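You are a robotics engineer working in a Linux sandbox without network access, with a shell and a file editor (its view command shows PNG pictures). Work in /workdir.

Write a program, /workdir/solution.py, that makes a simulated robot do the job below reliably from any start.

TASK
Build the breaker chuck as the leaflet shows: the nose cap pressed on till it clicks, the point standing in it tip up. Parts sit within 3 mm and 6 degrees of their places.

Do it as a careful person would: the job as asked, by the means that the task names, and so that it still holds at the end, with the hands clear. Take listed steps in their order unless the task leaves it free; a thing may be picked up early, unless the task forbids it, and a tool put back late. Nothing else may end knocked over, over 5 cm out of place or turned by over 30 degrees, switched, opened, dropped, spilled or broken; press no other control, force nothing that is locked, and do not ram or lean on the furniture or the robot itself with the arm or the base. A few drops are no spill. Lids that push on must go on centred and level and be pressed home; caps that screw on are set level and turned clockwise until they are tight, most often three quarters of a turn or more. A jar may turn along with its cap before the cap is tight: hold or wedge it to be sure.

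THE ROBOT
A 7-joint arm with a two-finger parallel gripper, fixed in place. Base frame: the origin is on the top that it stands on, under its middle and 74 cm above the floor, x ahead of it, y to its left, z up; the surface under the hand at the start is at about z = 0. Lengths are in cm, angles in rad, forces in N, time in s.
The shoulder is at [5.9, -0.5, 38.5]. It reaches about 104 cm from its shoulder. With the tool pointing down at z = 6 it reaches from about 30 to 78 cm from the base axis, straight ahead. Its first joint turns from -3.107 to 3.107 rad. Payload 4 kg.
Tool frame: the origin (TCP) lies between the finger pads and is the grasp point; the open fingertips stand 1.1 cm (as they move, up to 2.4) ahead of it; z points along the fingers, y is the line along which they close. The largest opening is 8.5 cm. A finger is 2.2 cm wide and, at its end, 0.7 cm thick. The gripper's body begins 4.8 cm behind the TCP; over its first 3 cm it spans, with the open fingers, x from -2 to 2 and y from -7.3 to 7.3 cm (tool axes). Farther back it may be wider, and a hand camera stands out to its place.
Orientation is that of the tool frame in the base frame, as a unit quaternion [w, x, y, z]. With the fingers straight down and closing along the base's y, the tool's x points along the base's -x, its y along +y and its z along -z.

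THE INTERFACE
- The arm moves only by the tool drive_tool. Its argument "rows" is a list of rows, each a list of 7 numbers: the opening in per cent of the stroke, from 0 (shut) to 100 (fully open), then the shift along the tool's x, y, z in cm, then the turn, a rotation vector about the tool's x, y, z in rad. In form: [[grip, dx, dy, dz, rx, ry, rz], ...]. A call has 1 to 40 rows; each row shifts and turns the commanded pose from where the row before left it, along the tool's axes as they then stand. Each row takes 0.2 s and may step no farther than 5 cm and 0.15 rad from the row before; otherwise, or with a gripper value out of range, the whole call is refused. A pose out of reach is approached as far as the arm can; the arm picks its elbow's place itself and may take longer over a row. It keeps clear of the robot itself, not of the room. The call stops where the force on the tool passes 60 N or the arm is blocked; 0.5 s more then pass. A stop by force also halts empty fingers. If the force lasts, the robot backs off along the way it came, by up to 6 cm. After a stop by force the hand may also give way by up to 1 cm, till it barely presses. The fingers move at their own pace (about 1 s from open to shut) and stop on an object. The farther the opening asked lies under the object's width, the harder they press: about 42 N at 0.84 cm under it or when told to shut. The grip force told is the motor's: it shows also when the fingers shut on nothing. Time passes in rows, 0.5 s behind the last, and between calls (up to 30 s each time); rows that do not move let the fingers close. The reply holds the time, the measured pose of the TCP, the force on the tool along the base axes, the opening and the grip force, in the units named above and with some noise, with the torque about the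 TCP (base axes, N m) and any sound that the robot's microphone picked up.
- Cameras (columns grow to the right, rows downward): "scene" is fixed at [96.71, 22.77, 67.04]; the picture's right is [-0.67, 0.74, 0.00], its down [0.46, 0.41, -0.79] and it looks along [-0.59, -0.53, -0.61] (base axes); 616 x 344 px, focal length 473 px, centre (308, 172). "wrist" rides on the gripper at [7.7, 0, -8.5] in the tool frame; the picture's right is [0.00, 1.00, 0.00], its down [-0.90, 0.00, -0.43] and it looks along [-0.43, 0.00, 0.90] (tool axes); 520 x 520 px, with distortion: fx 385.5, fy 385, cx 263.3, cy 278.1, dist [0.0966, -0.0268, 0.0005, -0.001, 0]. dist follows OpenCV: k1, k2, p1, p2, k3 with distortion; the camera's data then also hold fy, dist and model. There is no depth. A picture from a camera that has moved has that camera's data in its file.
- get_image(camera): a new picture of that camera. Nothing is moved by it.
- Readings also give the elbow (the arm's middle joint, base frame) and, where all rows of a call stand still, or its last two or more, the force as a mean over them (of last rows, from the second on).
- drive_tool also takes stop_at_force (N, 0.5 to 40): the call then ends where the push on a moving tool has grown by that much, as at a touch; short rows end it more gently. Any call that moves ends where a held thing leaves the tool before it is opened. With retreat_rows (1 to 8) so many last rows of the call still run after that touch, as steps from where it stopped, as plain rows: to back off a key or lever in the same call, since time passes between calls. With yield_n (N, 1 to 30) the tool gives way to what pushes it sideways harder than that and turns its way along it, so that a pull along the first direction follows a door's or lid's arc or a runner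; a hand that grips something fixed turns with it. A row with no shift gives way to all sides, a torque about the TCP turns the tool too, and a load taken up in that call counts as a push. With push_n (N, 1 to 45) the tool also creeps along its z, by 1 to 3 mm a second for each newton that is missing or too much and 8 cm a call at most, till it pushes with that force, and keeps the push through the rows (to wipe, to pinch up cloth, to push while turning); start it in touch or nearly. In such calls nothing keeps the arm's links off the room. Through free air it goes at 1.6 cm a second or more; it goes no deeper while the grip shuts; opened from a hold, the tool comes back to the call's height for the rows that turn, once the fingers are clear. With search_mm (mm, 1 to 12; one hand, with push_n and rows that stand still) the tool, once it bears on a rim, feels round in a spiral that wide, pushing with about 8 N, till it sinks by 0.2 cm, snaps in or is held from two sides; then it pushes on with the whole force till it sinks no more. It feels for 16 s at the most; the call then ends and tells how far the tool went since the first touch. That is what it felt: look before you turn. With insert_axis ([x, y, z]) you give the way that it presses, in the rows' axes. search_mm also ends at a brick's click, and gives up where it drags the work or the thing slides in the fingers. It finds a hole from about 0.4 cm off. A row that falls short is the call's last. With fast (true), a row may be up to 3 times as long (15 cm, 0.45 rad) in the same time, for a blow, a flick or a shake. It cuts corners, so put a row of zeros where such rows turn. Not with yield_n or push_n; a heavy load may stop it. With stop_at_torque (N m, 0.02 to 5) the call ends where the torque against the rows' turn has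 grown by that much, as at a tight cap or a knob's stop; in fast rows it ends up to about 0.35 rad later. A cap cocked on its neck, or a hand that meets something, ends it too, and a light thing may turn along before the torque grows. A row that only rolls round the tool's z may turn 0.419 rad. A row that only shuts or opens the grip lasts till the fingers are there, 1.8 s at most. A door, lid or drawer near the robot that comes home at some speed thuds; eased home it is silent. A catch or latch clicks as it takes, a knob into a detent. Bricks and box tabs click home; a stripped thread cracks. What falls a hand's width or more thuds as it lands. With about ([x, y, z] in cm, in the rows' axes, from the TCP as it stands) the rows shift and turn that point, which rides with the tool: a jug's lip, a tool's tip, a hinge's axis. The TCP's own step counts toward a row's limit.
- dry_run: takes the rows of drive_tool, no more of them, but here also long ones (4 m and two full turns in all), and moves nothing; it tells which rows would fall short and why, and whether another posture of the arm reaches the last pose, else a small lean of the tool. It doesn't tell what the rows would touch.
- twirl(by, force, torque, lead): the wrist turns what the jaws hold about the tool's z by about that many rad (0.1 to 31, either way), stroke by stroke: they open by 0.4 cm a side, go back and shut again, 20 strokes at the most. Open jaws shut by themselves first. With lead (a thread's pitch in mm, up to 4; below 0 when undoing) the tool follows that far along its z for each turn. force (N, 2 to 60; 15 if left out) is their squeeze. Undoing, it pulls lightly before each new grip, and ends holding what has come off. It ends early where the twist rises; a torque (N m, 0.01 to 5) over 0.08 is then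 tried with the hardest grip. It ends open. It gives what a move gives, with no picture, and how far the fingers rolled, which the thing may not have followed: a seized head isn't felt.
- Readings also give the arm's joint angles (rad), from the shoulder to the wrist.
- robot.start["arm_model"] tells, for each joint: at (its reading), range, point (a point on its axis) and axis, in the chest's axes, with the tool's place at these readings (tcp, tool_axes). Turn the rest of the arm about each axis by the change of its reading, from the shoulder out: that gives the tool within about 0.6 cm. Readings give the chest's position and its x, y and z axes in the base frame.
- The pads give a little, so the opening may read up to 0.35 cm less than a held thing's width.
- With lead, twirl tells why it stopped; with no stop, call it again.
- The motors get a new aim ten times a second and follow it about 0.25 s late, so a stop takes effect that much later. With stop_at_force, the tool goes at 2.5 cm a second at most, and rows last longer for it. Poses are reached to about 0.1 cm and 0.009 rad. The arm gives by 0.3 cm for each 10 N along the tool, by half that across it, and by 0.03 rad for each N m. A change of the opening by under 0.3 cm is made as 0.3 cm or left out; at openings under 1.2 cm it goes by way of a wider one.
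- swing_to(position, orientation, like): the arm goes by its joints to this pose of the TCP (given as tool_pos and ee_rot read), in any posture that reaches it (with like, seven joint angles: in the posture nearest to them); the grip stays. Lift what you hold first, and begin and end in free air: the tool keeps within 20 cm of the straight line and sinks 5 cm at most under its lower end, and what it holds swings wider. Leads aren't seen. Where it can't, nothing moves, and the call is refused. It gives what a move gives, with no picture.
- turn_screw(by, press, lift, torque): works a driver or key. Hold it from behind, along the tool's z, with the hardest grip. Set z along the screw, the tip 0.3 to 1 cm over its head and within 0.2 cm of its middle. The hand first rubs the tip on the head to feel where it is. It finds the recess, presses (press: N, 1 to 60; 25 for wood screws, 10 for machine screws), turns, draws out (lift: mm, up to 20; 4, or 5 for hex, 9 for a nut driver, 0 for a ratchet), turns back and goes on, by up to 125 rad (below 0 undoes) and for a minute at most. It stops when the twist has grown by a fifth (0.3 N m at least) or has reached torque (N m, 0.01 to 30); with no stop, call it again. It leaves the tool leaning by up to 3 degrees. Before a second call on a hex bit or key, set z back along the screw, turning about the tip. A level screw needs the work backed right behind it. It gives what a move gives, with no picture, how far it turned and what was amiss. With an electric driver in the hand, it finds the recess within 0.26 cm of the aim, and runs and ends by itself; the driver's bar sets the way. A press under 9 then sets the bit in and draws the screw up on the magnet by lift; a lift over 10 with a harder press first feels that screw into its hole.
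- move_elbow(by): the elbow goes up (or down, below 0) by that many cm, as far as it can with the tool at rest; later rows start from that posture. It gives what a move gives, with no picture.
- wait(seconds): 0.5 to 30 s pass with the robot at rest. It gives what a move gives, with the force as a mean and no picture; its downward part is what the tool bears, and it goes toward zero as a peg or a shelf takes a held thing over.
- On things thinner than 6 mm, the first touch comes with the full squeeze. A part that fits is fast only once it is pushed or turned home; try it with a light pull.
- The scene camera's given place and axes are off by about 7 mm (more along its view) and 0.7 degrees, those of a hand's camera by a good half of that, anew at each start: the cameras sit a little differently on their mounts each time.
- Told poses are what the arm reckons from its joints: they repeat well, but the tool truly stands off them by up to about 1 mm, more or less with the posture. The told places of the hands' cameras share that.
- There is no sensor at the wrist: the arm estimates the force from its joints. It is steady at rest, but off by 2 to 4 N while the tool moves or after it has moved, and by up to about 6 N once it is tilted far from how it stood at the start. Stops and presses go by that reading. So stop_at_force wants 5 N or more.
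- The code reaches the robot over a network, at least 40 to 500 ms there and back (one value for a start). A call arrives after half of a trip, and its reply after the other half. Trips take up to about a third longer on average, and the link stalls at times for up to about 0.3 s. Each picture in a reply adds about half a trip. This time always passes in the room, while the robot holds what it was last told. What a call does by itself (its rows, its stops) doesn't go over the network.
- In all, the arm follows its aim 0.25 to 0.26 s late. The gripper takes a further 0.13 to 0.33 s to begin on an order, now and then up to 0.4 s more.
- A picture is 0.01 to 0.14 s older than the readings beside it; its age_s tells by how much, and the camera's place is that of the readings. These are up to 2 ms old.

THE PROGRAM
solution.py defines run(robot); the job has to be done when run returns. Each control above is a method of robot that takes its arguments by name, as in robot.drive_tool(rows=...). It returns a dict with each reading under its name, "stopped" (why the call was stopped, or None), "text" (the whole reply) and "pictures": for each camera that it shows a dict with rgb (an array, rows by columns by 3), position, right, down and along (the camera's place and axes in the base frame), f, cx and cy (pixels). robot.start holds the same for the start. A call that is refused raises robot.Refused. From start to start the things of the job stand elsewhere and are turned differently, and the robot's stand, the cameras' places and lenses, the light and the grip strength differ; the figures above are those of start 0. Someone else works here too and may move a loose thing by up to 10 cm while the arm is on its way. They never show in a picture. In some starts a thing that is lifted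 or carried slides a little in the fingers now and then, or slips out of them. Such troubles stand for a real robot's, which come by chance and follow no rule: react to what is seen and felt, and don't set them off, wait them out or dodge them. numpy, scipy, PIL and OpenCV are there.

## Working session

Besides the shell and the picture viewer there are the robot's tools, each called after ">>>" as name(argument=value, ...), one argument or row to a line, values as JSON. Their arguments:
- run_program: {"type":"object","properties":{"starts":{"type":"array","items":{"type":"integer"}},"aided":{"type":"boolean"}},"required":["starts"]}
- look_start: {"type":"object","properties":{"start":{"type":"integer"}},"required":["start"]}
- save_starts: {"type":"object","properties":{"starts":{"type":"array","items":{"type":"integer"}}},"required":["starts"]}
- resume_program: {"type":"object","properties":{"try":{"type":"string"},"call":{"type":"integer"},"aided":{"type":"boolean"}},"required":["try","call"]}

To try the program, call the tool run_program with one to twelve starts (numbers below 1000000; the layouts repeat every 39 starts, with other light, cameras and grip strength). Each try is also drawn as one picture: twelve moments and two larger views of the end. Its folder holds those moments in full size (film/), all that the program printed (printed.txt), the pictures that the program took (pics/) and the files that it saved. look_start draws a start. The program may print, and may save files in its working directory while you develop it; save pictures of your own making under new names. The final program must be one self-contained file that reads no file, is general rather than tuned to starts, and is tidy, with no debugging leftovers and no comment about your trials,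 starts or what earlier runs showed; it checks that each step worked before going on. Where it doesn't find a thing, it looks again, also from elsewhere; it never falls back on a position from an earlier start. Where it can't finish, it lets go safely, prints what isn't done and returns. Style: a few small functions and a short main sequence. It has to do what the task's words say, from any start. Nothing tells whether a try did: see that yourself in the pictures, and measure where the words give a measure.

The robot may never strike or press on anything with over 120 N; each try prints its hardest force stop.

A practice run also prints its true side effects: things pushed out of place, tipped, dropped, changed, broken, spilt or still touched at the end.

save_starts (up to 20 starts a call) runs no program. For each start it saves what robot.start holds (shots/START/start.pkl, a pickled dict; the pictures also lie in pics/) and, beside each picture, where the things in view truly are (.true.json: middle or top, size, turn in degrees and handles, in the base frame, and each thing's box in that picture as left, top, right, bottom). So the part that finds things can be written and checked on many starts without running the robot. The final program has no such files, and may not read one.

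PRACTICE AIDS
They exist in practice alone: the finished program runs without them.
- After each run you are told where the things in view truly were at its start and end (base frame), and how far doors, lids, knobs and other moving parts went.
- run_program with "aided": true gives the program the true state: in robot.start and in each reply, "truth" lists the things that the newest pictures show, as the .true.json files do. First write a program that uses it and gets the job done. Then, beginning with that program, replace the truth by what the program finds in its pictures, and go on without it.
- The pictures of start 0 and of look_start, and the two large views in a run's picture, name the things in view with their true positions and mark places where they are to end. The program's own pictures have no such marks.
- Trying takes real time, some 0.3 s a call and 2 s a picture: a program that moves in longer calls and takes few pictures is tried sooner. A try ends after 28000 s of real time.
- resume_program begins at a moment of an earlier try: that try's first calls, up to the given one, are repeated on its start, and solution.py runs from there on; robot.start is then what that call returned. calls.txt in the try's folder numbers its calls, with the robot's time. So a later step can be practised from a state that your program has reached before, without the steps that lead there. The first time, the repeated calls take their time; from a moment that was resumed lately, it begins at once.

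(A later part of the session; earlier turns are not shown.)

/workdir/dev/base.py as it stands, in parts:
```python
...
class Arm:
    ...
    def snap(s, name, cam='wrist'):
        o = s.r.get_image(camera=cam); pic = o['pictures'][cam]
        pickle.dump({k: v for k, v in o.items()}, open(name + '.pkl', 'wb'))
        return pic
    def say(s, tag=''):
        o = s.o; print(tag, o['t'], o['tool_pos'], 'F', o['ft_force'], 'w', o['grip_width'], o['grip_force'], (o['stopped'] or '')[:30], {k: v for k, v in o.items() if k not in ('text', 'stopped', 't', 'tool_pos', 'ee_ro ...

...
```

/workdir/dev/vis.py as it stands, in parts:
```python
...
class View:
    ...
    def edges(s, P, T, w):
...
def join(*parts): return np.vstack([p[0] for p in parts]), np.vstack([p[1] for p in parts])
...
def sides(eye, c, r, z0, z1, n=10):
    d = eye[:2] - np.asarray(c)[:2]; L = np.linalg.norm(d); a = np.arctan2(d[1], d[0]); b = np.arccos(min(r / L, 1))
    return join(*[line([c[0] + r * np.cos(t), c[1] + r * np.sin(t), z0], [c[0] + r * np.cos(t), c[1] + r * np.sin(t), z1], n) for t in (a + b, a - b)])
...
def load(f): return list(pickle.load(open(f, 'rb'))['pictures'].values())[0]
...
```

```bash
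cd /workdir; mkdir -p src; cat > src/10_head.py <<'E'
"""Builds the breaker chuck: rollers, locking ring, spring, buffer ring, sleeve, nose cap, point.

Lengths are in cm. A pose is a 4x4 matrix; a part's origin is the middle of its foot, z up its axis.
"""
from dataclasses import dataclass, field
from itertools import product

import cv2
import numpy as np
from scipy.spatial.transform import Rotation


# ---------------------------------------------------------------- geometry

X, Y, Z = np.eye(3)
DEG = np.pi / 180


def unit(v):
    return v / (np.linalg.norm(v, axis=-1, keepdims=True) + 1e-12)


def wrap(angle):
    return (angle + np.pi) % (2 * np.pi) - np.pi


def pose(place=(0, 0, 0), turn=(0, 0, 0)):
    """The pose with this origin and this rotation vector or matrix."""
    T = np.eye(4)
    turn = np.array(turn, float)
    T[:3, :3], T[:3, 3] = turn if turn.ndim == 2 else cv2.Rodrigues(turn)[0], place
    return T


def inv(T):
    return pose(-T[:3, 3] @ T[:3, :3], T[:3, :3].T)


def apply(T, points):
    return np.asarray(points, float) @ T[:3, :3].T + T[:3, 3]


def shifted(T, by):
    return pose(T[:3, 3] + by, T[:3, :3])


def turn_between(A, B):
    """The rotation vector from A to B, in A's axes."""
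    return Rotation.from_matrix(A[:3, :3].T @ B[:3, :3]).as_rotvec()


def heading(v):
    return np.arctan2(v[1], v[0])


def level(angle):
    return np.array([np.cos(angle), np.sin(angle), 0])
E
cat > src/20_shape.py <<'E'


# ---------------------------------------------------------------- shapes

def circle(r, z, x=0.0, y=0.0):
    """Edge samples (place, direction) of a level circle."""
    a = np.linspace(0, 2 * np.pi, int(14 + 14 * r), endpoint=False)
    return np.c_[x + r * np.cos(a), y + r * np.sin(a), z + 0 * a, -np.sin(a), np.cos(a), 0 * a]


def segment(a, b):
    a, b = np.array(a, float), np.array(b, float)
    n = int(3 + 1.6 * np.linalg.norm(b - a))
    return np.c_[np.linspace(a, b, n + 2)[1:-1], np.tile(unit(b - a), (n, 1))]


def rectangle(half_x, half_y, z):
    c = [(half_x, half_y, z), (-half_x, half_y, z), (-half_x, -half_y, z), (half_x, -half_y, z)]
    return np.vstack([segment(c[i - 1], c[i]) for i in range(4)])


@dataclass
class Drum:
    """An upright cylinder, maybe with a bore."""
    r: float
    z0: float
    z1: float
    bore: float = -1.0
    x: float = 0.0
    y: float = 0.0

    def distance(self, P):
        r = np.hypot(P[..., 0] - self.x, P[..., 1] - self.y)
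        return outside(np.maximum(r - self.r, self.bore - r), self.z0 - P[..., 2], P[..., 2] - self.z1)

    def flanks(self, eye):
        """The two lines that bound it as seen from the eye."""
        way = eye - [self.x, self.y, eye[2]]
        spread = np.arccos(min(1, self.r / np.linalg.norm(way)))
        feet = [[self.x, self.y, 0] + self.r * level(heading(way) + s * spread) for s in (1, -1)]
        return np.vstack([segment(f + self.z0 * Z, f + self.z1 * Z) for f in feet])


@dataclass
class Block:
    """A box that stands on z = 0."""
    half_x: float
    half_y: float
    z1: float

    def distance(self, P):
        return outside(np.abs(P[..., 0]) - self.half_x, np.abs(P[..., 1]) - self.half_y, P[..., 2] - self.z1)


def outside(*gaps):
    """Signed distance from a solid, given the gaps to its sides."""
    gaps = np.array(gaps)
    return np.linalg.norm(np.maximum(gaps, 0), axis=0) + np.minimum(gaps.max(0), 0)


@dataclass
class Shape:
    """Sharp edges, the solids that may hide them, and round walls whose outline shows."""
    edges: list
    solids: list
    walls: list = field(default_factory=list)

    def distance(self, P):
        return np.min([s.distance(P) for s in self.solids], axis=0)

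    def hides(self, eye, P):
        steps = np.r_[0.12:1:0.12, 1:14:0.3][:, None, None]
        return (self.distance(P + steps * unit(eye - P)) < -0.03).any(0)

    def outline(self, eye):
        """The edge samples that show from the eye."""
        lines = [w.flanks(eye) for w in self.walls if np.hypot(eye[0] - w.x, eye[1] - w.y) > w.r + 2]
        samples = np.vstack(self.edges + lines)
        return samples[~self.hides(eye, samples[:, :3])]
E
cat > src/30_view.py <<'E'


# ---------------------------------------------------------------- pictures

class View:
    """A picture with its camera. `mount` corrects the camera's told pose; `blind` marks pixels to ignore."""

    def __init__(self, picture, mount=np.eye(4)):
        axes = np.array([picture[k] for k in ("right", "down", "along")]).T
        self.told = pose(picture["position"], Rotation.from_matrix(axes).as_matrix())
        self.camera = self.told @ mount
        self.focal = np.array([picture["f"], picture.get("fy", picture["f"])])
        self.centre = np.array([picture["cx"], picture["cy"]])
        self.dist = np.array(picture.get("dist", np.zeros(5)), float)
        self.rgb = picture["rgb"].astype(np.float32)
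        self.tone = cv2.GaussianBlur(np.sqrt(self.rgb / np.median(self.rgb) + 0.04), (0, 0), 0.7)
        self.blind = np.zeros(self.rgb.shape[:2], np.uint8)
        self.grain = edge_directions(self.tone)

    @property
    def eye(self):
        return self.camera[:3, 3]

    def project(self, P):
        Q = (P - self.eye) @ self.camera[:3, :3]
        depth = np.maximum(Q[..., 2], 1e-3)
        x, y = Q[..., 0] / depth, Q[..., 1] / depth
        k1, k2, p1, p2, k3 = self.dist
        r = np.minimum(x * x + y * y, 2)
        k = 1 + r * (k1 + r * (k2 + r * k3))
        bent = [x * k + 2 * p1 * x * y + p2 * (r + 2 * x * x), y * k + p1 * (r + 2 * y * y) + 2 * p2 * x * y]
        return np.stack(bent, -1) * self.focal + self.centre

    def shows(self, uv):
        return sample(1 - self.blind, uv, cv2.INTER_NEAREST) > 0

    def cover(self, points):
        """Ignores the pixels behind the convex hull of these points."""
        uv = np.clip(self.project(points), -2000, 2000).astype(np.int32)
        cv2.fillConvexPoly(self.blind, cv2.convexHull(uv), 1)

    def trace(self, samples):
        """Pixels and picture normals of edge samples."""
        uv = self.project(samples[..., :3])
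        along = unit(self.project(samples[..., :3] + 0.01 * samples[..., 3:]) - uv)
        return uv, along[..., ::-1] * [1, -1]

    def support(self, samples, blur=0.0):
        """How well picture edges follow the samples (last axis but one): 1 at best, 0 by chance."""
        uv, n = self.trace(samples)
        grain = sample(cv2.GaussianBlur(self.grain, (0, 0), blur) if blur else self.grain, uv)
        match = grain[..., 0] * (n[..., 0] ** 2 - n[..., 1] ** 2) + grain[..., 1] * 2 * n[..., 0] * n[..., 1]
        shown = self.shows(uv)
        return (match * shown).sum(-1) / np.maximum(shown.sum(-1), 0.4 * shown.shape[-1])

    def nearest_edges(self, samples, reach):
        """For each sample: the edge pixel found within reach, the normal, and a weight."""
        uv, n = self.trace(samples)
        steps = np.arange(-reach - 1.5, reach + 1.6, 0.5)
        across, along = uv[:, None] + steps[:, None] * n[:, None], n[:, None, ::-1] * [1, -1]
        profile = np.mean([sample(self.tone, across + k * along) for k in (-1.5, 0, 1.5)], axis=0)
        slope = np.linalg.norm(profile[:, 2:] - profile[:, :-2], axis=2)
        before, here, after, steps = slope[:, :-2], slope[:, 1:-1], slope[:, 2:], steps[2:-2]
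        peaks = here * (here >= before) * (here >= after) * np.exp(-0.5 * (steps / reach) ** 2)
        best = np.arange(len(uv)), peaks.argmax(1)
        bend = np.minimum(before[best] - 2 * here[best] + after[best], -1e-6)
        found = uv + (steps[best[1]] + 0.25 * (before[best] - after[best]) / bend)[:, None] * n
        weight = np.clip((peaks[best] - 0.012) / 0.04, 0, 1) * self.shows(uv + 3 * n) * self.shows(uv - 3 * n)
        return found, n, weight


def sample(image, uv, mode=cv2.INTER_LINEAR):
    """The image's values at pixels uv; zero off the picture."""
    flat = np.clip(uv, -9, 9999).astype(np.float32).reshape(-1, 2)
    grid = np.resize(flat, (len(flat) // 1000 + 1, 1000, 2))
    values = cv2.remap(image, grid, None, mode).reshape(-1, *image.shape[2:])
    return values[:len(flat)].reshape(uv.shape[:-1] + image.shape[2:])


def edge_directions(tone):
    """Per pixel: the doubled angle of its edge as a vector, of length 1 where the edge is clear."""
    gx, gy = (cv2.Sobel(tone, cv2.CV_32F, *d, scale=1 / 8) for d in ((1, 0), (0, 1)))
    xx, yy, xy = (gx * gx).sum(2), (gy * gy).sum(2), (gx * gy).sum(2)
    return np.dstack([xx - yy, 2 * xy]) / (xx + yy + 0.035 ** 2)[..., None]


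def placed(samples, T):
    return np.c_[apply(T, samples[:, :3]), samples[:, 3:] @ T[:3, :3].T]


def seen(view, shape, T):
    """The shape's edge samples that face the camera when it has pose T, in its own frame."""
    return shape.outline(apply(inv(T), view.eye))


def settle(scenes, start, spread, reaches=(3, 2, 1.5)):
    """Fits parameters so that model edges lie on picture edges.

    scenes(x) lists (view, shape, pose) for parameters x; `spread` is how far they may be from `start`.
    """
    x, spread = np.array(start, float), np.array(spread, float)
    for reach in reaches:
        marks = []
        for view, shape, T in scenes(x):
            samples = seen(view, shape, T)
            marks.append((samples[:, :3], *view.nearest_edges(placed(samples, T), reach)))

        def misses(y):
            return np.concatenate([((view.project(apply(T, P)) - found) * n).sum(1)
                                   for (view, _, T), (P, found, n, _) in zip(scenes(y), marks)])

        trust = np.concatenate([m[3] for m in marks])
        slopes = np.array([misses(x + d) - misses(x - d) for d in np.diag(spread * 1e-3)]).T / 2e-3
        first, step = misses(x), np.zeros(len(x))
        for _ in range(6):
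            weight = trust / (1 + ((first + slopes @ step) / (0.35 * reach)) ** 2) / 2.0
            step = -np.linalg.solve(slopes.T * weight @ slopes + np.eye(len(x)),
                                    slopes.T @ (weight * first) + (x - start) / spread)
        x = x + step * spread
    return x
E
cat > dev/common.py <<'E'
import pickle, json, glob, sys, time, os
def _load(*pats):
    src = ''.join(open(f).read() for f in sorted(glob.glob('/workdir/src/*.py')) if not pats or os.path.basename(f)[:2] in pats)
    return src
def L(f): return pickle.load(open(f, 'rb'))
def pic(f): return list(L(f)['pictures'].values())[0]
import numpy as np, cv2
def overlay(v, items, sc=3, centre=None, half=None, label=''):
    im = cv2.resize((255 * (v.rgb[:, :, ::-1] / 255) ** .8).astype(np.uint8), None, fx=sc, fy=sc, interpolation=cv2.INTER_CUBIC)
    im[cv2.resize(v.blind, None, fx=sc, fy=sc, interpolation=cv2.INTER_NEAREST) > 0, 2] += 40
    for P in items:
        for u in (v.project(P[:, :3]) + .5) * sc - .5:
            if np.abs(u).max() < 1e4: cv2.circle(im, (int(round(u[0])), int(round(u[1]))), 1, (0, 255, 0), -1)
    if centre is not None:
        h = half; u = (v.project(np.asarray(centre, float)) * sc).astype(int); u = np.clip(u, h, np.array(im.shape[1::-1]) - h)
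        im = im[u[1] - h:u[1] + h, u[0] - h:u[0] + h].copy()
    cv2.putText(im, label, (4, 14), 0, .45, (0, 255, 255), 1)
    return im
def sheet(name, ims, n):
    ims = list(ims); H = max(i.shape[0] for i in ims); W = max(i.shape[1] for i in ims)
    ims = [cv2.copyMakeBorder(i, 0, H - i.shape[0], 0, W - i.shape[1], 0) for i in ims]
    while len(ims) % n: ims.append(np.zeros_like(ims[0]))
    cv2.imwrite('/workdir/view/' + name + '.png', np.vstack([np.hstack(ims[i:i + n]) for i in range(0, len(ims), n)]))
E
cat > dev/m2.py <<'E'
from common import *
from common import _load
exec(_load('10', '20', '30'))
from scipy.optimize import least_squares
def spindle(d):
    a1, h1, a2, h2, r3, d4, r4, r5, h5, r6, r7, b, hb, rb, sx = d
    return Shape([rectangle(a1, a1, h1), rectangle(a2, a2, h2), circle(r3, 3.6)[:54], circle(r4, 3.6, d4)[:22], circle(r4, 3.6, -d4)[:22], circle(r5, h5)[:30], circle(r6, h5)[:26]] + [circle(rb, hb, i * b, j * b)[:20] for i in (1, -1) for j in (1, -1)] + [circle(.33, h1 + .05, i * sx, -i * sx) for i in (1, -1)],
        [Block(a1, a1, h1), Block(a2, a2, h2), Drum(r3, 0, 3.6), Drum(1.35, 0, h5)], [Drum(r7, 4.6, 9.6)])
def circle(r, z, x=0.0, y=0.0):
    a = np.linspace(0, 2 * np.pi, 54 if r > 2.5 else 30 if r > 1.1 else 26 if r > .85 else 20 if r > .4 else 12, endpoint=False)
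    return np.c_[x + r * np.cos(a), y + r * np.sin(a), z + 0 * a, -np.sin(a), np.cos(a), 0 * a]
def segment(a, b):
    a, b = np.array(a, float), np.array(b, float)
    return np.c_[np.linspace(a, b, 16)[1:-1], np.tile(unit(b - a), (14, 1))]
def fingers(v, o):
    v.blind[325:] = 1
    w = o['grip_width']; h = int(w / 2 * 27); v.blind[325:, 255 - h:255 + h] = 0 if o['grip_force'] < 1 else 1
files = [f'runs/005_start0/b{i:02d}.pkl' for i in range(15)] + ['runs/005_start0/p_locking0.pkl', 'runs/005_start0/p_coil0.pkl'] + [f'runs/007_start0/{n}.pkl' for n in 'r0_pre r0_hover r1_pre r1_hover ring_pre r0_out'.split()]
V = []
for f in files:
    o = L(f); v = View(o['pictures']['wrist'])
    if '007' in f: fingers(v, o); v.blind[265 if 'ring' in f else 300:, 170 if 'ring' in f else 230:350 if 'ring' in f else 280] = 1
    V.append(v)
V.append(View(L('shots/0/start.pkl')['pictures']['wrist']))
names = 'a1 h1 a2 h2 r3 d4 r4 r5 h5 r6 r7 b hb rb sx'.split()
x = np.r_[.3, -.32, -.45, .003, .002, .002, 50.51, -19.54, .157, 5.5, .95, 3.87, 2.1, 2.95, 2.03, .68, 1.21, 11.08, .97, 1.29, 3.1, 2.55, .5, 4.8, np.zeros(6 * len(V))]
ND = 24
def setup(x):
    M = pose(x[:3], x[3:6]); T = pose([x[6], x[7], 0], x[8] * Z)
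    for i, v in enumerate(V):
        e = x[ND + 6 * i:ND + 6 + 6 * i]; v.camera = shifted(v.told @ M @ pose(turn=e[3:]), e[:3])
    return spindle(x[9:ND]), T
def allsamples(sh, v, T): return np.vstack(sh.edges + [w.flanks(apply(inv(T), v.eye)) for w in sh.walls])
from scipy.sparse import lil_matrix
for it, w in enumerate((4, 3, 2, 2, 1.5, 1.5)):
    sh, T = setup(x); obs = []
    for v in V:
        S = allsamples(sh, v, T); eye = apply(inv(T), v.eye); vis = ~sh.hides(eye, S[:, :3])
        if np.hypot(*eye[:2]) < 4: vis[-28:] = False
        f, n, wt = v.nearest_edges(placed(S, T), w); obs.append((f, n, np.sqrt(wt * vis)))
    def res(z):
        sh, T = setup(z); e = z[ND:].reshape(-1, 6) / [.04, .04, .04, .0008, .0008, .0008]
        return np.concatenate([((v.project(apply(T, allsamples(sh, v, T)[:, :3])) - f) * n).sum(1) * wt for v, (f, n, wt) in zip(V, obs)] + [e.ravel() * .15] * 60)
    n1 = len(obs[0][0]); sp = lil_matrix((len(res(x)), len(x))); sp[:n1 * len(V), :ND] = 1
    for i in range(len(V)): sp[n1 * i:n1 * (i + 1), ND + 6 * i:ND + 6 * i + 6] = 1
    for k in range(60):
        for j in range(6 * len(V)): sp[n1 * len(V) + k * 6 * len(V) + j, ND + j] = 1
    from scipy.optimize._numdiff import approx_derivative
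    for k in range(3):
        r = res(x); J = approx_derivative(res, x, sparsity=sp, method='2-point', abs_step=1e-5).toarray(); wg = 1 / (1 + (r / (.35 * w)) ** 2); wg[n1 * len(V):] = 1
        x = x - np.linalg.solve(J.T * wg @ J + 1e-3 * np.eye(len(x)), J.T @ (wg * r))
    r = res(x)[:n1 * len(V)]; print(w, np.median(np.abs(r[r != 0])).round(3), x[:3].round(3), np.degrees(x[3:6]).round(2), x[6:9].round(3), {k: round(float(a), 3) for k, a in zip(names, x[9:ND])})
print((x[ND:].reshape(-1, 6) * [1, 1, 1, 57, 57, 57]).round(2).T); np.save('dev/fix0.npy', x[:9])
sh, T = setup(x)
sheet('a', [overlay(V[i], [placed(seen(V[i], sh, T), T)], 3, [50.5, -19.5, 4], 330) for i in (3, 14, 18, 21)], 2)
E
time python dev/m2.py
```

```text
Traceback (most recent call last):
  File "/workdir/dev/m2.py", line 22, in <module>
    if '007' in f: fingers(v, o); v.blind[265 if 'ring' in f else 300:, 170 if 'ring' in f else 230:350 if 'ring' in f else 280] = 1
                   ~~~~~~~^^^^^^
  File "/workdir/dev/m2.py", line 17, in fingers
    w = o['grip_width']; h = int(w / 2 * 27); v.blind[325:, 255 - h:255 + h] = 0 if o['grip_force'] < 1 else 1
        ~^^^^^^^^^^^^^^
KeyError: 'grip_width'

real	0m1.236s
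user	0m0.964s
sys	0m0.309s
```

```bash
cd /workdir; python - <<'E'
import sys; sys.path.insert(0,'dev')
from common import *
from common import _load
exec(_load('10','20','30'))
o=L('runs/007_start0/r0_pre.pkl'); print({k:(v if k not in('pictures','truth') else '...') for k,v in o.items()})
A=[]
for s in range(39):
    o=L(f'shots/{s}/start.pkl'); v=View(o['pictures']['wrist']); q=o['ee_rot']
    T=pose(o['tool_pos'],Rotation.from_quat([*q[1:],q[0]]).as_matrix()); M=inv(T)@v.told
    A.append(np.r_[M[:3,3],M[:3,2],M[:3,0],v.focal,v.centre,v.dist[:2]])
A=np.array(A); print(A.mean(0).round(4)); print(A.std(0).round(4)); print(A.min(0).round(3)); print(A.max(0).round(3))
E
sed -i "s/    w = o\['grip_width'\]; h = .*/    pass/" dev/m2.py; time python dev/m2.py
```

```text
{'stopped': None, 'text': 'taken', 'taken': '', 'truth': '...', 'pictures': '...'}
[ 7.6724e+00 -3.9000e-03 -8.4897e+00 -4.3020e-01 -2.0000e-04  9.0270e-01
 -1.0000e-04  1.0000e+00  2.0000e-04  3.8550e+02  3.8500e+02  2.6330e+02
  2.7810e+02  9.6600e-02 -2.6800e-02]
[0.0579 0.077  0.0175 0.0008 0.0012 0.0004 0.0008 0.     0.0013 0.
 0.     0.     0.     0.     0.    ]
[ 7.580e+00 -1.100e-01 -8.530e+00 -4.320e-01 -3.000e-03  9.020e-01
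 -2.000e-03  1.000e+00 -2.000e-03  3.855e+02  3.850e+02  2.633e+02
  2.781e+02  9.700e-02 -2.700e-02]
[ 7.780e+00  1.170e-01 -8.450e+00 -4.280e-01  2.000e-03  9.040e-01
  2.000e-03  1.000e+00  3.000e-03  3.855e+02  3.850e+02  2.633e+02
  2.781e+02  9.700e-02 -2.700e-02]
4 0.533 [ 0.279 -0.306 -0.186] [0.15 0.18 0.06] [ 50.512 -19.56    0.158] {'a1': 5.454, 'h1': 1.025, 'a2': 3.812, 'h2': 2.202, 'r3': 2.916, 'd4': 2.005, 'r4': 0.655, 'r5': 1.143, 'h5': 11.023, 'r6': 0.966, 'r7': 1.29, 'b': 3.06, 'hb': 2.511, 'rb': 0.513, 'sx': 5.067}
3 0.502 [ 0.266 -0.305 -0.115] [0.16 0.21 0.02] [ 50.506 -19.563   0.159] {'a1': 5.436, 'h1': 1.038, 'a2': 3.798, 'h2': 2.22, 'r3': 2.906, 'd4': 2.002, 'r4': 0.653, 'r5': 1.137, 'h5': 11.005, 'r6': 0.966, 'r7': 1.29, 'b': 3.05, 'hb': 2.498, 'rb': 0.515, 'sx': 5.093}
2 0.433 [ 0.27  -0.275 -0.085] [0.23 0.2  0.07] [ 50.51  -19.565   0.158] {'a1': 5.428, 'h1': 1.03, 'a2': 3.791, 'h2': 2.221, 'r3': 2.898, 'd4': 2.004, 'r4': 0.652, 'r5': 1.168, 'h5': 11.0, 'r6': 0.964, 'r7': 1.29, 'b': 3.048, 'hb': 2.492, 'rb': 0.513, 'sx': 5.089}
2 0.421 [ 0.276 -0.27  -0.078] [0.25 0.19 0.12] [ 50.513 -19.566   0.157] {'a1': 5.426, 'h1': 1.023, 'a2': 3.79, 'h2': 2.217, 'r3': 2.897, 'd4': 2.004, 'r4': 0.651, 'r5': 1.177, 'h5': 10.993, 'r6': 0.961, 'r7': 1.29, 'b': 3.048, 'hb': 2.488, 'rb': 0.512, 'sx': 5.09}
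1.5 0.395 [ 0.277 -0.273 -0.071] [0.26 0.18 0.15] [ 50.512 -19.568   0.156] {'a1': 5.424, 'h1': 0.998, 'a2': 3.79, 'h2': 2.197, 'r3': 2.892, 'd4': 2.007, 'r4': 0.652, 'r5': 1.179, 'h5': 10.989, 'r6': 0.962, 'r7': 1.29, 'b': 3.049, 'hb': 2.469, 'rb': 0.51, 'sx': 5.086}
1.5 0.385 [ 0.277 -0.28  -0.06 ] [0.26 0.18 0.15] [ 50.512 -19.569   0.156] {'a1': 5.422, 'h1': 0.979, 'a2': 3.79, 'h2': 2.182, 'r3': 2.889, 'd4': 2.006, 'r4': 0.652, 'r5': 1.179, 'h5': 10.981, 'r6': 0.963, 'r7': 1.29, 'b': 3.049, 'hb': 2.454, 'rb': 0.51, 'sx': 5.081}
[[-0.04  0.05 -0.02  0.02  0.01  0.03 -0.   -0.03  0.02 -0.01 -0.    0.
  -0.01  0.05 -0.03 -0.01 -0.01  0.02  0.02 -0.05 -0.04  0.    0.03 -0.01]
 [-0.03 -0.02 -0.03 -0.01 -0.01 -0.01  0.03 -0.    0.01 -0.01  0.02 -0.03
  -0.   -0.01 -0.    0.08  0.09 -0.   -0.02 -0.01  0.   -0.01 -0.02  0.  ]
 [ 0.03  0.02  0.01  0.01 -0.    0.02  0.03 -0.01  0.03 -0.    0.05 -0.03
   0.05  0.   -0.06  0.02  0.02 -0.02 -0.01 -0.01 -0.03  0.   -0.03 -0.  ]
 [ 0.03 -0.02  0.03 -0.    0.03  0.01  0.01 -0.01  0.01 -0.   -0.01  0.
  -0.02 -0.03  0.04 -0.03 -0.02 -0.   -0.   -0.01 -0.    0.01  0.   -0.  ]
 [-0.02 -0.04 -0.   -0.02 -0.01 -0.01 -0.    0.    0.02  0.    0.01  0.
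  -0.01  0.02 -0.01  0.05  0.06 -0.   -0.01 -0.   -0.   -0.   -0.01 -0.  ]
 [ 0.   -0.01 -0.   -0.01 -0.   -0.01 -0.01  0.01 -0.    0.   -0.    0.
  -0.    0.01  0.    0.01  0.01  0.   -0.    0.01  0.    0.01  0.   -0.  ]]
real	0m5.526s
user	0m7.431s
sys	0m0.323s
```

View /workdir/view/a.png

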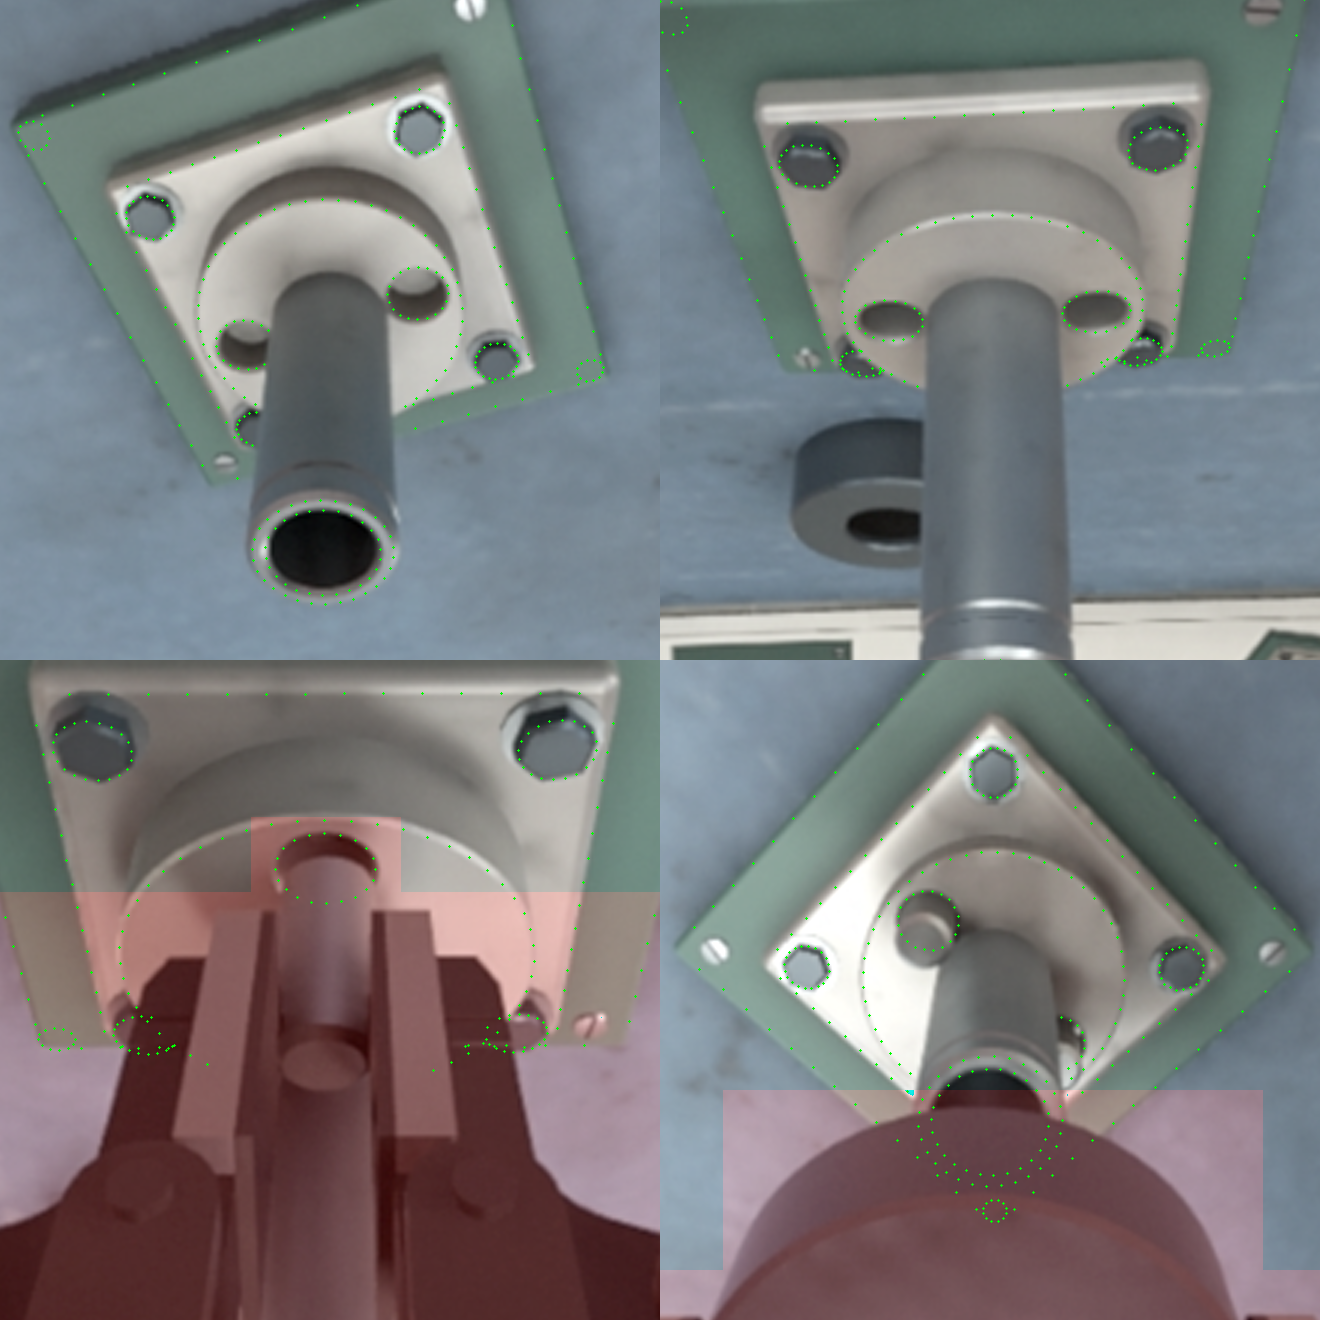

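```bash
cd /workdir; sed -i 's/i \* sx, -i \* sx/i * sx, i * sx/; s/5.5, .95, 3.87, 2.1, 2.95, 2.03, .68, 1.21, 11.08, .97, 1.29, 3.1, 2.55, .5, 4.8/5.45, 1.1, 3.8, 2.2, 2.9, 2.0, .66, 1.2, 11.0, .97, 1.29, 3.05, 2.55, .5, 4.7/' dev/m2.py; python dev/m2.py | sed -n 6p; cat > dev/m3.py <<'E'
from common import *
from common import _load
exec(_load('10', '20', '30'))
x = np.load('dev/fix0.npy'); M = pose(x[:3], x[3:6])
ims = []
for n, c, R, H, run in (('ring', (48.7, -32.3), 3, 2.1, 7), ('spring', (18.8, -28.6), 1.8, 2.4, 7), ('buffer', (28.8, -37.9), 2, 1.1, 7), ('sleeve', (27.1, -14.5), 2.7, 4, 7), ('cap', (29.3, -28.2), 1.9, 1.7, 7)):
    V = [View(pic(f'runs/00{run}_start0/{n}_{k}.pkl'), M) for k in ('above', 'at')]
    rs = np.arange(.8, R + .25, .025); zs = np.arange(-.2, H + .3, .05); a = np.linspace(0, 2 * np.pi, 72, endpoint=False)
    best = None
    def grid(v, dx, dy):
        r, z, A = np.meshgrid(rs, zs, a, indexing='ij')
        S = np.stack([c[0] + dx + r * np.cos(A), c[1] + dy + r * np.sin(A), z, -np.sin(A), np.cos(A), 0 * A], -1)
        uv, nn = v.trace(S); g = np.linalg.norm(sample(v.tone, uv + .5 * nn) - sample(v.tone, uv - .5 * nn), axis=-1)
        return (g / (g + .04)).mean(-1)
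    G = sum(grid(v, 0, 0) for v in V) / 2
    from scipy.ndimage import maximum_filter
    pk = np.argwhere((maximum_filter(G, (5, 5)) == G)); pk = sorted(pk, key=lambda p: -G[tuple(p)])[:6]
    print(n, [(round(rs[i], 2).item(), round(zs[j], 2).item(), round(float(G[i, j]), 2)) for i, j in pk])
    for v in V: ims.append(overlay(v, [placed(circle(rs[i], zs[j]), pose([*c, 0])) for i, j in pk[:2]], 4 if v is V[0] else 2, [*c, H / 2], 200 if R < 2.5 or v is V[1] else 280, n)[:, :])
ims = [cv2.resize(i, (400, 400)) for i in ims]
sheet('a', ims[0::2] + ims[1::2], 5)
E
python dev/m3.py
```

```text
ring [(1.35, 1.85, 0.7), (2.9, 1.9, 0.57), (2.98, -0.05, 0.38), (0.8, 1.05, 0.33), (0.88, 2.35, 0.33), (1.0, 1.0, 0.33)]
spring [(1.38, 2.2, 0.74), (1.33, 2.05, 0.74), (1.18, 0.75, 0.71), (1.1, 1.3, 0.7), (1.25, 0.9, 0.68), (1.15, 1.75, 0.68)]
buffer [(1.35, 1.05, 0.62), (1.08, 0.4, 0.6), (1.93, 1.0, 0.55), (2.0, 0.15, 0.54), (1.35, -0.15, 0.54), (1.6, 0.6, 0.54)]
sleeve [(1.38, 3.8, 0.79), (2.65, 3.6, 0.58), (2.38, 3.9, 0.56), (2.73, 0.35, 0.37), (2.65, -0.05, 0.36), (2.88, 1.0, 0.34)]
cap [(1.03, 1.65, 0.77), (1.58, 1.6, 0.69), (1.9, 1.2, 0.54), (1.9, 0.05, 0.53), (1.15, 0.9, 0.45), (1.3, 1.1, 0.44)]Traceback (most recent call last):
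  File "/workdir/dev/m2.py", line 50, in <module>
    r = res(x); J = approx_derivative(res, x, sparsity=sp, method='2-point', abs_step=1e-5).toarray(); wg = 1 / (1 + (r / (.35 * w)) ** 2); wg[n1 * len(V):] = 1
  File "/workdir/dev/m2.py", line 43, in res
    return np.concatenate([((v.project(apply(T, allsamples(sh, v, T)[:, :3])) - f) * n).sum(1) * wt for v, (f, n, wt) in zip(V, obs)] + [e.ravel() * .15] * 60)
                             ~~~~~~~~~~~~~~~~~~~~~~~~~~~~~~~~~~~~~~~~~~~~~~~~~^~~
ValueError: operands could not be broadcast together with shapes (390,2) (394,2) 
```

View /workdir/view/a.png

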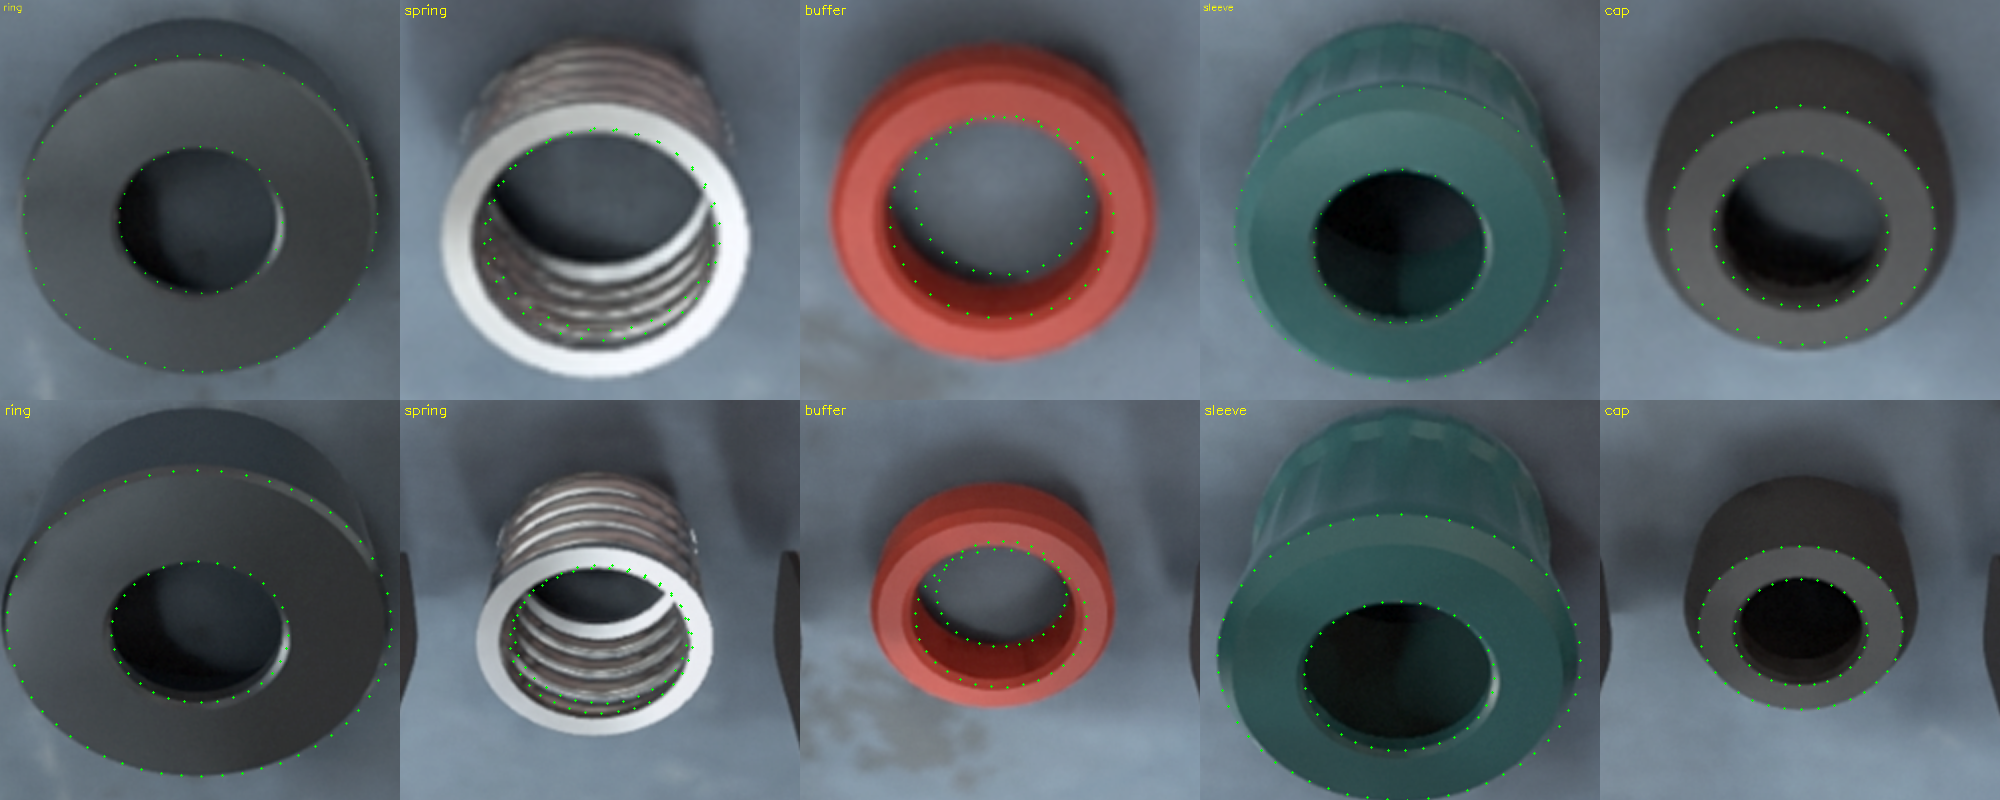

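```bash
cd /workdir; sed -i 's/20 if r > .4 else 12/20 if r > .34 else 12/; s/30 if r > 1.1 else 26 if r > .85/30 if r > 1.08 else 26 if r > .85/' dev/m2.py; sed -i 's/circle(r5, h5)\[:30\], circle(r6, h5)\[:26\]/circ(r5, h5, 30), circ(r6, h5, 26)/' dev/m2.py; sed -i 's/^def segment(a, b):/def circ(r, z, n):\n    a = np.linspace(0, 2 * np.pi, n, endpoint=False)\n    return np.c_[r * np.cos(a), r * np.sin(a), z + 0 * a, -np.sin(a), np.cos(a), 0 * a]\ndef segment(a, b):/' dev/m2.py; python dev/m2.py 2>&1| sed -n 6p; cat > dev/dims.py <<'E'
from common import *
from common import _load
exec(_load('10', '20', '30'))
def circle(r, z, x=0.0, y=0.0):
    a = np.linspace(0, 2 * np.pi, 48, endpoint=False)
    return np.c_[x + r * np.cos(a), y + r * np.sin(a), z + 0 * a, -np.sin(a), np.cos(a), 0 * a]
def segment(a, b):
    a, b = np.array(a, float), np.array(b, float)
    return np.c_[np.linspace(a, b, 16)[1:-1], np.tile(unit(b - a), (14, 1))]
def fitdims(V, build, x, spread, reaches=(4, 3, 2, 2, 1.5)):
    """build(x, i) -> shape, T"""
    x = np.array(x, float); x0 = x.copy(); spread = np.array(spread, float)
    def S(x, i):
        sh, T = build(x, i); eye = apply(inv(T), V[i].eye)
        return sh, T, eye, np.vstack(sh.edges + [w.flanks(eye) for w in sh.walls])
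    for w in reaches:
        obs = []
        for i, v in enumerate(V):
            sh, T, eye, s = S(x, i); f, n, wt = v.nearest_edges(placed(s, T), w); obs.append((f, n, np.sqrt(wt * ~sh.hides(eye, s[:, :3]))))
        def res(z):
            out = []
            for i, (f, n, wt) in enumerate(obs):
                sh, T, eye, s = S(z, i); out.append(((V[i].project(apply(T, s[:, :3])) - f) * n).sum(1) * wt)
            return np.concatenate(out)
        for k in range(3):
            r = res(x); J = np.array([res(x + d) - r for d in np.diag(spread * 1e-3)]).T / 1e-3; wg = .5 / (1 + (r / (.35 * w)) ** 2)
            x = x - spread * np.linalg.solve(J.T * wg @ J + np.eye(len(x)), J.T @ (wg * r) + (x - x0) / spread)
    r = res(x); print('   med', np.median(np.abs(r[r != 0])).round(2))
    return x
E
cat > dev/m4.py <<'E'
from dims import *
x = np.load('dev/fix0.npy'); M = pose(x[:3], x[3:6]); ims = []
P = dict(ring=((48.7, -32.3), 3, 1.37, 2.1, [(2.92, 2.07), (1.37, 2.0), (3, 0)]),
 spring=((18.8, -28.6), 1.8, 1.44, 2.4, [(1.8, 2.4), (1.44, 2.4), (1.8, .1), (1.44, .1)]),
 buffer=((28.8, -37.9), 2, 1.38, 1.1, [(1.85, 1.1), (2, .9), (1.5, 1.1), (1.38, .95), (1.38, .15), (2, .15)]),
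 sleeve=((27.1, -14.5), 2.6, 1.38, 4, [(2.35, 4), (2.65, 3.65), (1.38, 3.9), (2.62, 0)]),
 cap=((29.3, -28.2), 1.9, 1.03, 1.7, [(1.58, 1.7), (1.03, 1.7), (1.9, 1.25), (1.9, 0.05)]))
for n, (c, R, b, H, rims) in P.items():
    fs = [f'runs/007_start0/{n}_above.pkl', f'runs/007_start0/{n}_at.pkl'] + ([f'runs/008_start0/{n}_above.pkl'] if n in ('buffer', 'sleeve', 'cap') else [])
    V = [View(pic(f), M) for f in fs]
    def build(x, i):
        rr = x[3 + 3 * len(V):].reshape(-1, 2)
        return Shape([circle(*r) for r in rr], [Drum(R - .08, .1, H - .25, b + .05), Drum(rims[0][0] - .02, .1, H - .03, b + .15)], []), pose(x[:3] + x[3 + 3 * i:6 + 3 * i])
    y = fitdims(V, build, np.r_[c, 0, np.zeros(3 * len(V)), np.ravel(rims)], np.r_[.1, .1, .08, [.02] * (3 * len(V)), .1, .005, [.1] * (2 * len(rims) - 2)])
    print(n, y[:3].round(2), y[3 + 3 * len(V):].reshape(-1, 2).round(2).tolist())
    sh, T = build(y, 1); ims.append(cv2.resize(overlay(V[1], [placed(seen(V[1], sh, T), T)], 3, [*c, H / 2], int(R * 100 + 20), n), (440, 440)))
fs = ['runs/005_start0/r0.pkl', 'runs/005_start0/r1.pkl'] + [f'runs/007_start0/{n}.pkl' for n in ('r0_above', 'r1_above', 'point_above', 'point_lift', 'r0_high')]
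V = [View(pic(f), M) for f in fs]
for v in V[2:]: v.blind[325:] = 1
V[1].blind[355:] = 1; V[5].blind[235:] = 1; V[6].blind[310:] = 1; V[2].blind[325:, 222:290] = 0; V[3].blind[325:, 222:290] = 0
def build(x, i):
    hx, hy, h, x1, x2, x3, rh, rp, rt, zt, zb, zc, zt2, rtip = x[4:18]
    e = [rectangle(hx, hy, h), circle(rh, h, x1), circle(rh, h, x2), circle(rp, h, x3)]; so = [Block(hx, hy, h)]; wa = []
    for xx, there in ((x1, i < 3), (x2, i < 4 or i == 6)):
        if there: e.append(circle(rt, zt, xx)); so.append(Drum(.6, 2, 4.75, x=xx)); wa.append(Drum(.6, h + .2, 4.6, x=xx))
    if i != 5:
        e.append(circle(.9, zb, x3)); so.append(Drum(.9, .4, 12.5, x=x3)); wa.append(Drum(.9, h + .5, 11.8, x=x3))
        if i in (0, 4):
            f = Drum(.9, 0, 1, x=x3).flanks(apply(inv(pose([x[0], x[1], 0], x[3] * Z)), V[i].eye))[[0, -1], :3] * [1, 1, 0]
            e += [segment(p + zc * Z, [x3, 0, zt2] + (p - [x3, 0, 0]) * rtip) for p in f]
    return Shape(e, so, wa), pose(x[:3] + x[18 + 3 * i:21 + 3 * i], x[3] * Z)
y = fitdims(V, build, np.r_[70, -20.55, 0, -171 * DEG, 6.4, 2.2, 3.4, 4.55, .3, -4.25, .67, 1.0, .5, 4.8, 7.4, 12.4, 16.4, .1, np.zeros(21)], np.r_[.3, .3, .03, .01, [.3] * 14, [.04] * 21], (9, 7, 5, 4, 3, 2, 1.5))
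print(y[:4].round(2), y[3] / DEG, dict(zip('hx hy h x1 x2 x3 rh rp rt zt zb zc zt2 rtip'.split(), y[4:18].round(2).tolist())))
for i in (0, 1, 2, 4, 5):
    sh, T = build(y, i); ims.append(cv2.resize(overlay(V[i], [placed(seen(V[i], sh, T), T)], 3, [70, -20.5, 7 if i in (0, 4) else 3], 440 if i < 3 else 350), (440, 440), interpolation=cv2.INTER_NEAREST))
sheet('a', ims, 5)
E
python dev/m4.py
```

```text
1.5 0.44 [ 0.275 -0.246 -0.14 ] [0.31 0.18 0.18] [ 50.513 -19.563   0.156] {'a1': 5.437, 'h1': 1.048, 'a2': 3.801, 'h2': 2.21, 'r3': 2.9, 'd4': 2.009, 'r4': 0.653, 'r5': 0.96, 'h5': 11.012, 'r6': 0.959, 'r7': 1.29, 'b': 3.056, 'hb': 2.479, 'rb': 0.511, 'sx': 4.75}
   med 0.24
ring [ 48.73 -32.24  -0.1 ] [[2.94, 2.07], [1.33, 2.07], [2.91, 0.07]]
   med 0.14
spring [ 18.86 -28.52  -0.09] [[1.79, 2.4], [1.43, 2.4], [1.75, 0.11], [1.43, 0.16]]
   med 0.2
buffer [ 28.85 -37.75  -0.07] [[1.87, 1.1], [1.99, 0.89], [1.42, 1.11], [1.34, 0.93], [1.33, 0.08], [2.0, 0.11]]
   med 0.23
sleeve [ 27.09 -14.48  -0.06] [[2.37, 4.0], [2.65, 3.69], [1.36, 3.92], [2.63, 0.03]]
   med 0.14
cap [ 29.27 -28.15  -0.07] [[1.59, 1.7], [1.04, 1.72], [1.9, 1.2], [1.9, 0.08]]
   med 0.22
[ 6.994e+01 -2.054e+01 -2.000e-02 -2.990e+00] -171.05667307621277 {'hx': 6.72, 'hy': 2.18, 'h': 3.02, 'x1': 4.36, 'x2': 0.21, 'x3': -4.35, 'rh': 0.66, 'rp': 0.96, 'rt': 0.59, 'zt': 4.7, 'zb': 6.82, 'zc': 11.95, 'zt2': 16.39, 'rtip': 0.05}
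```

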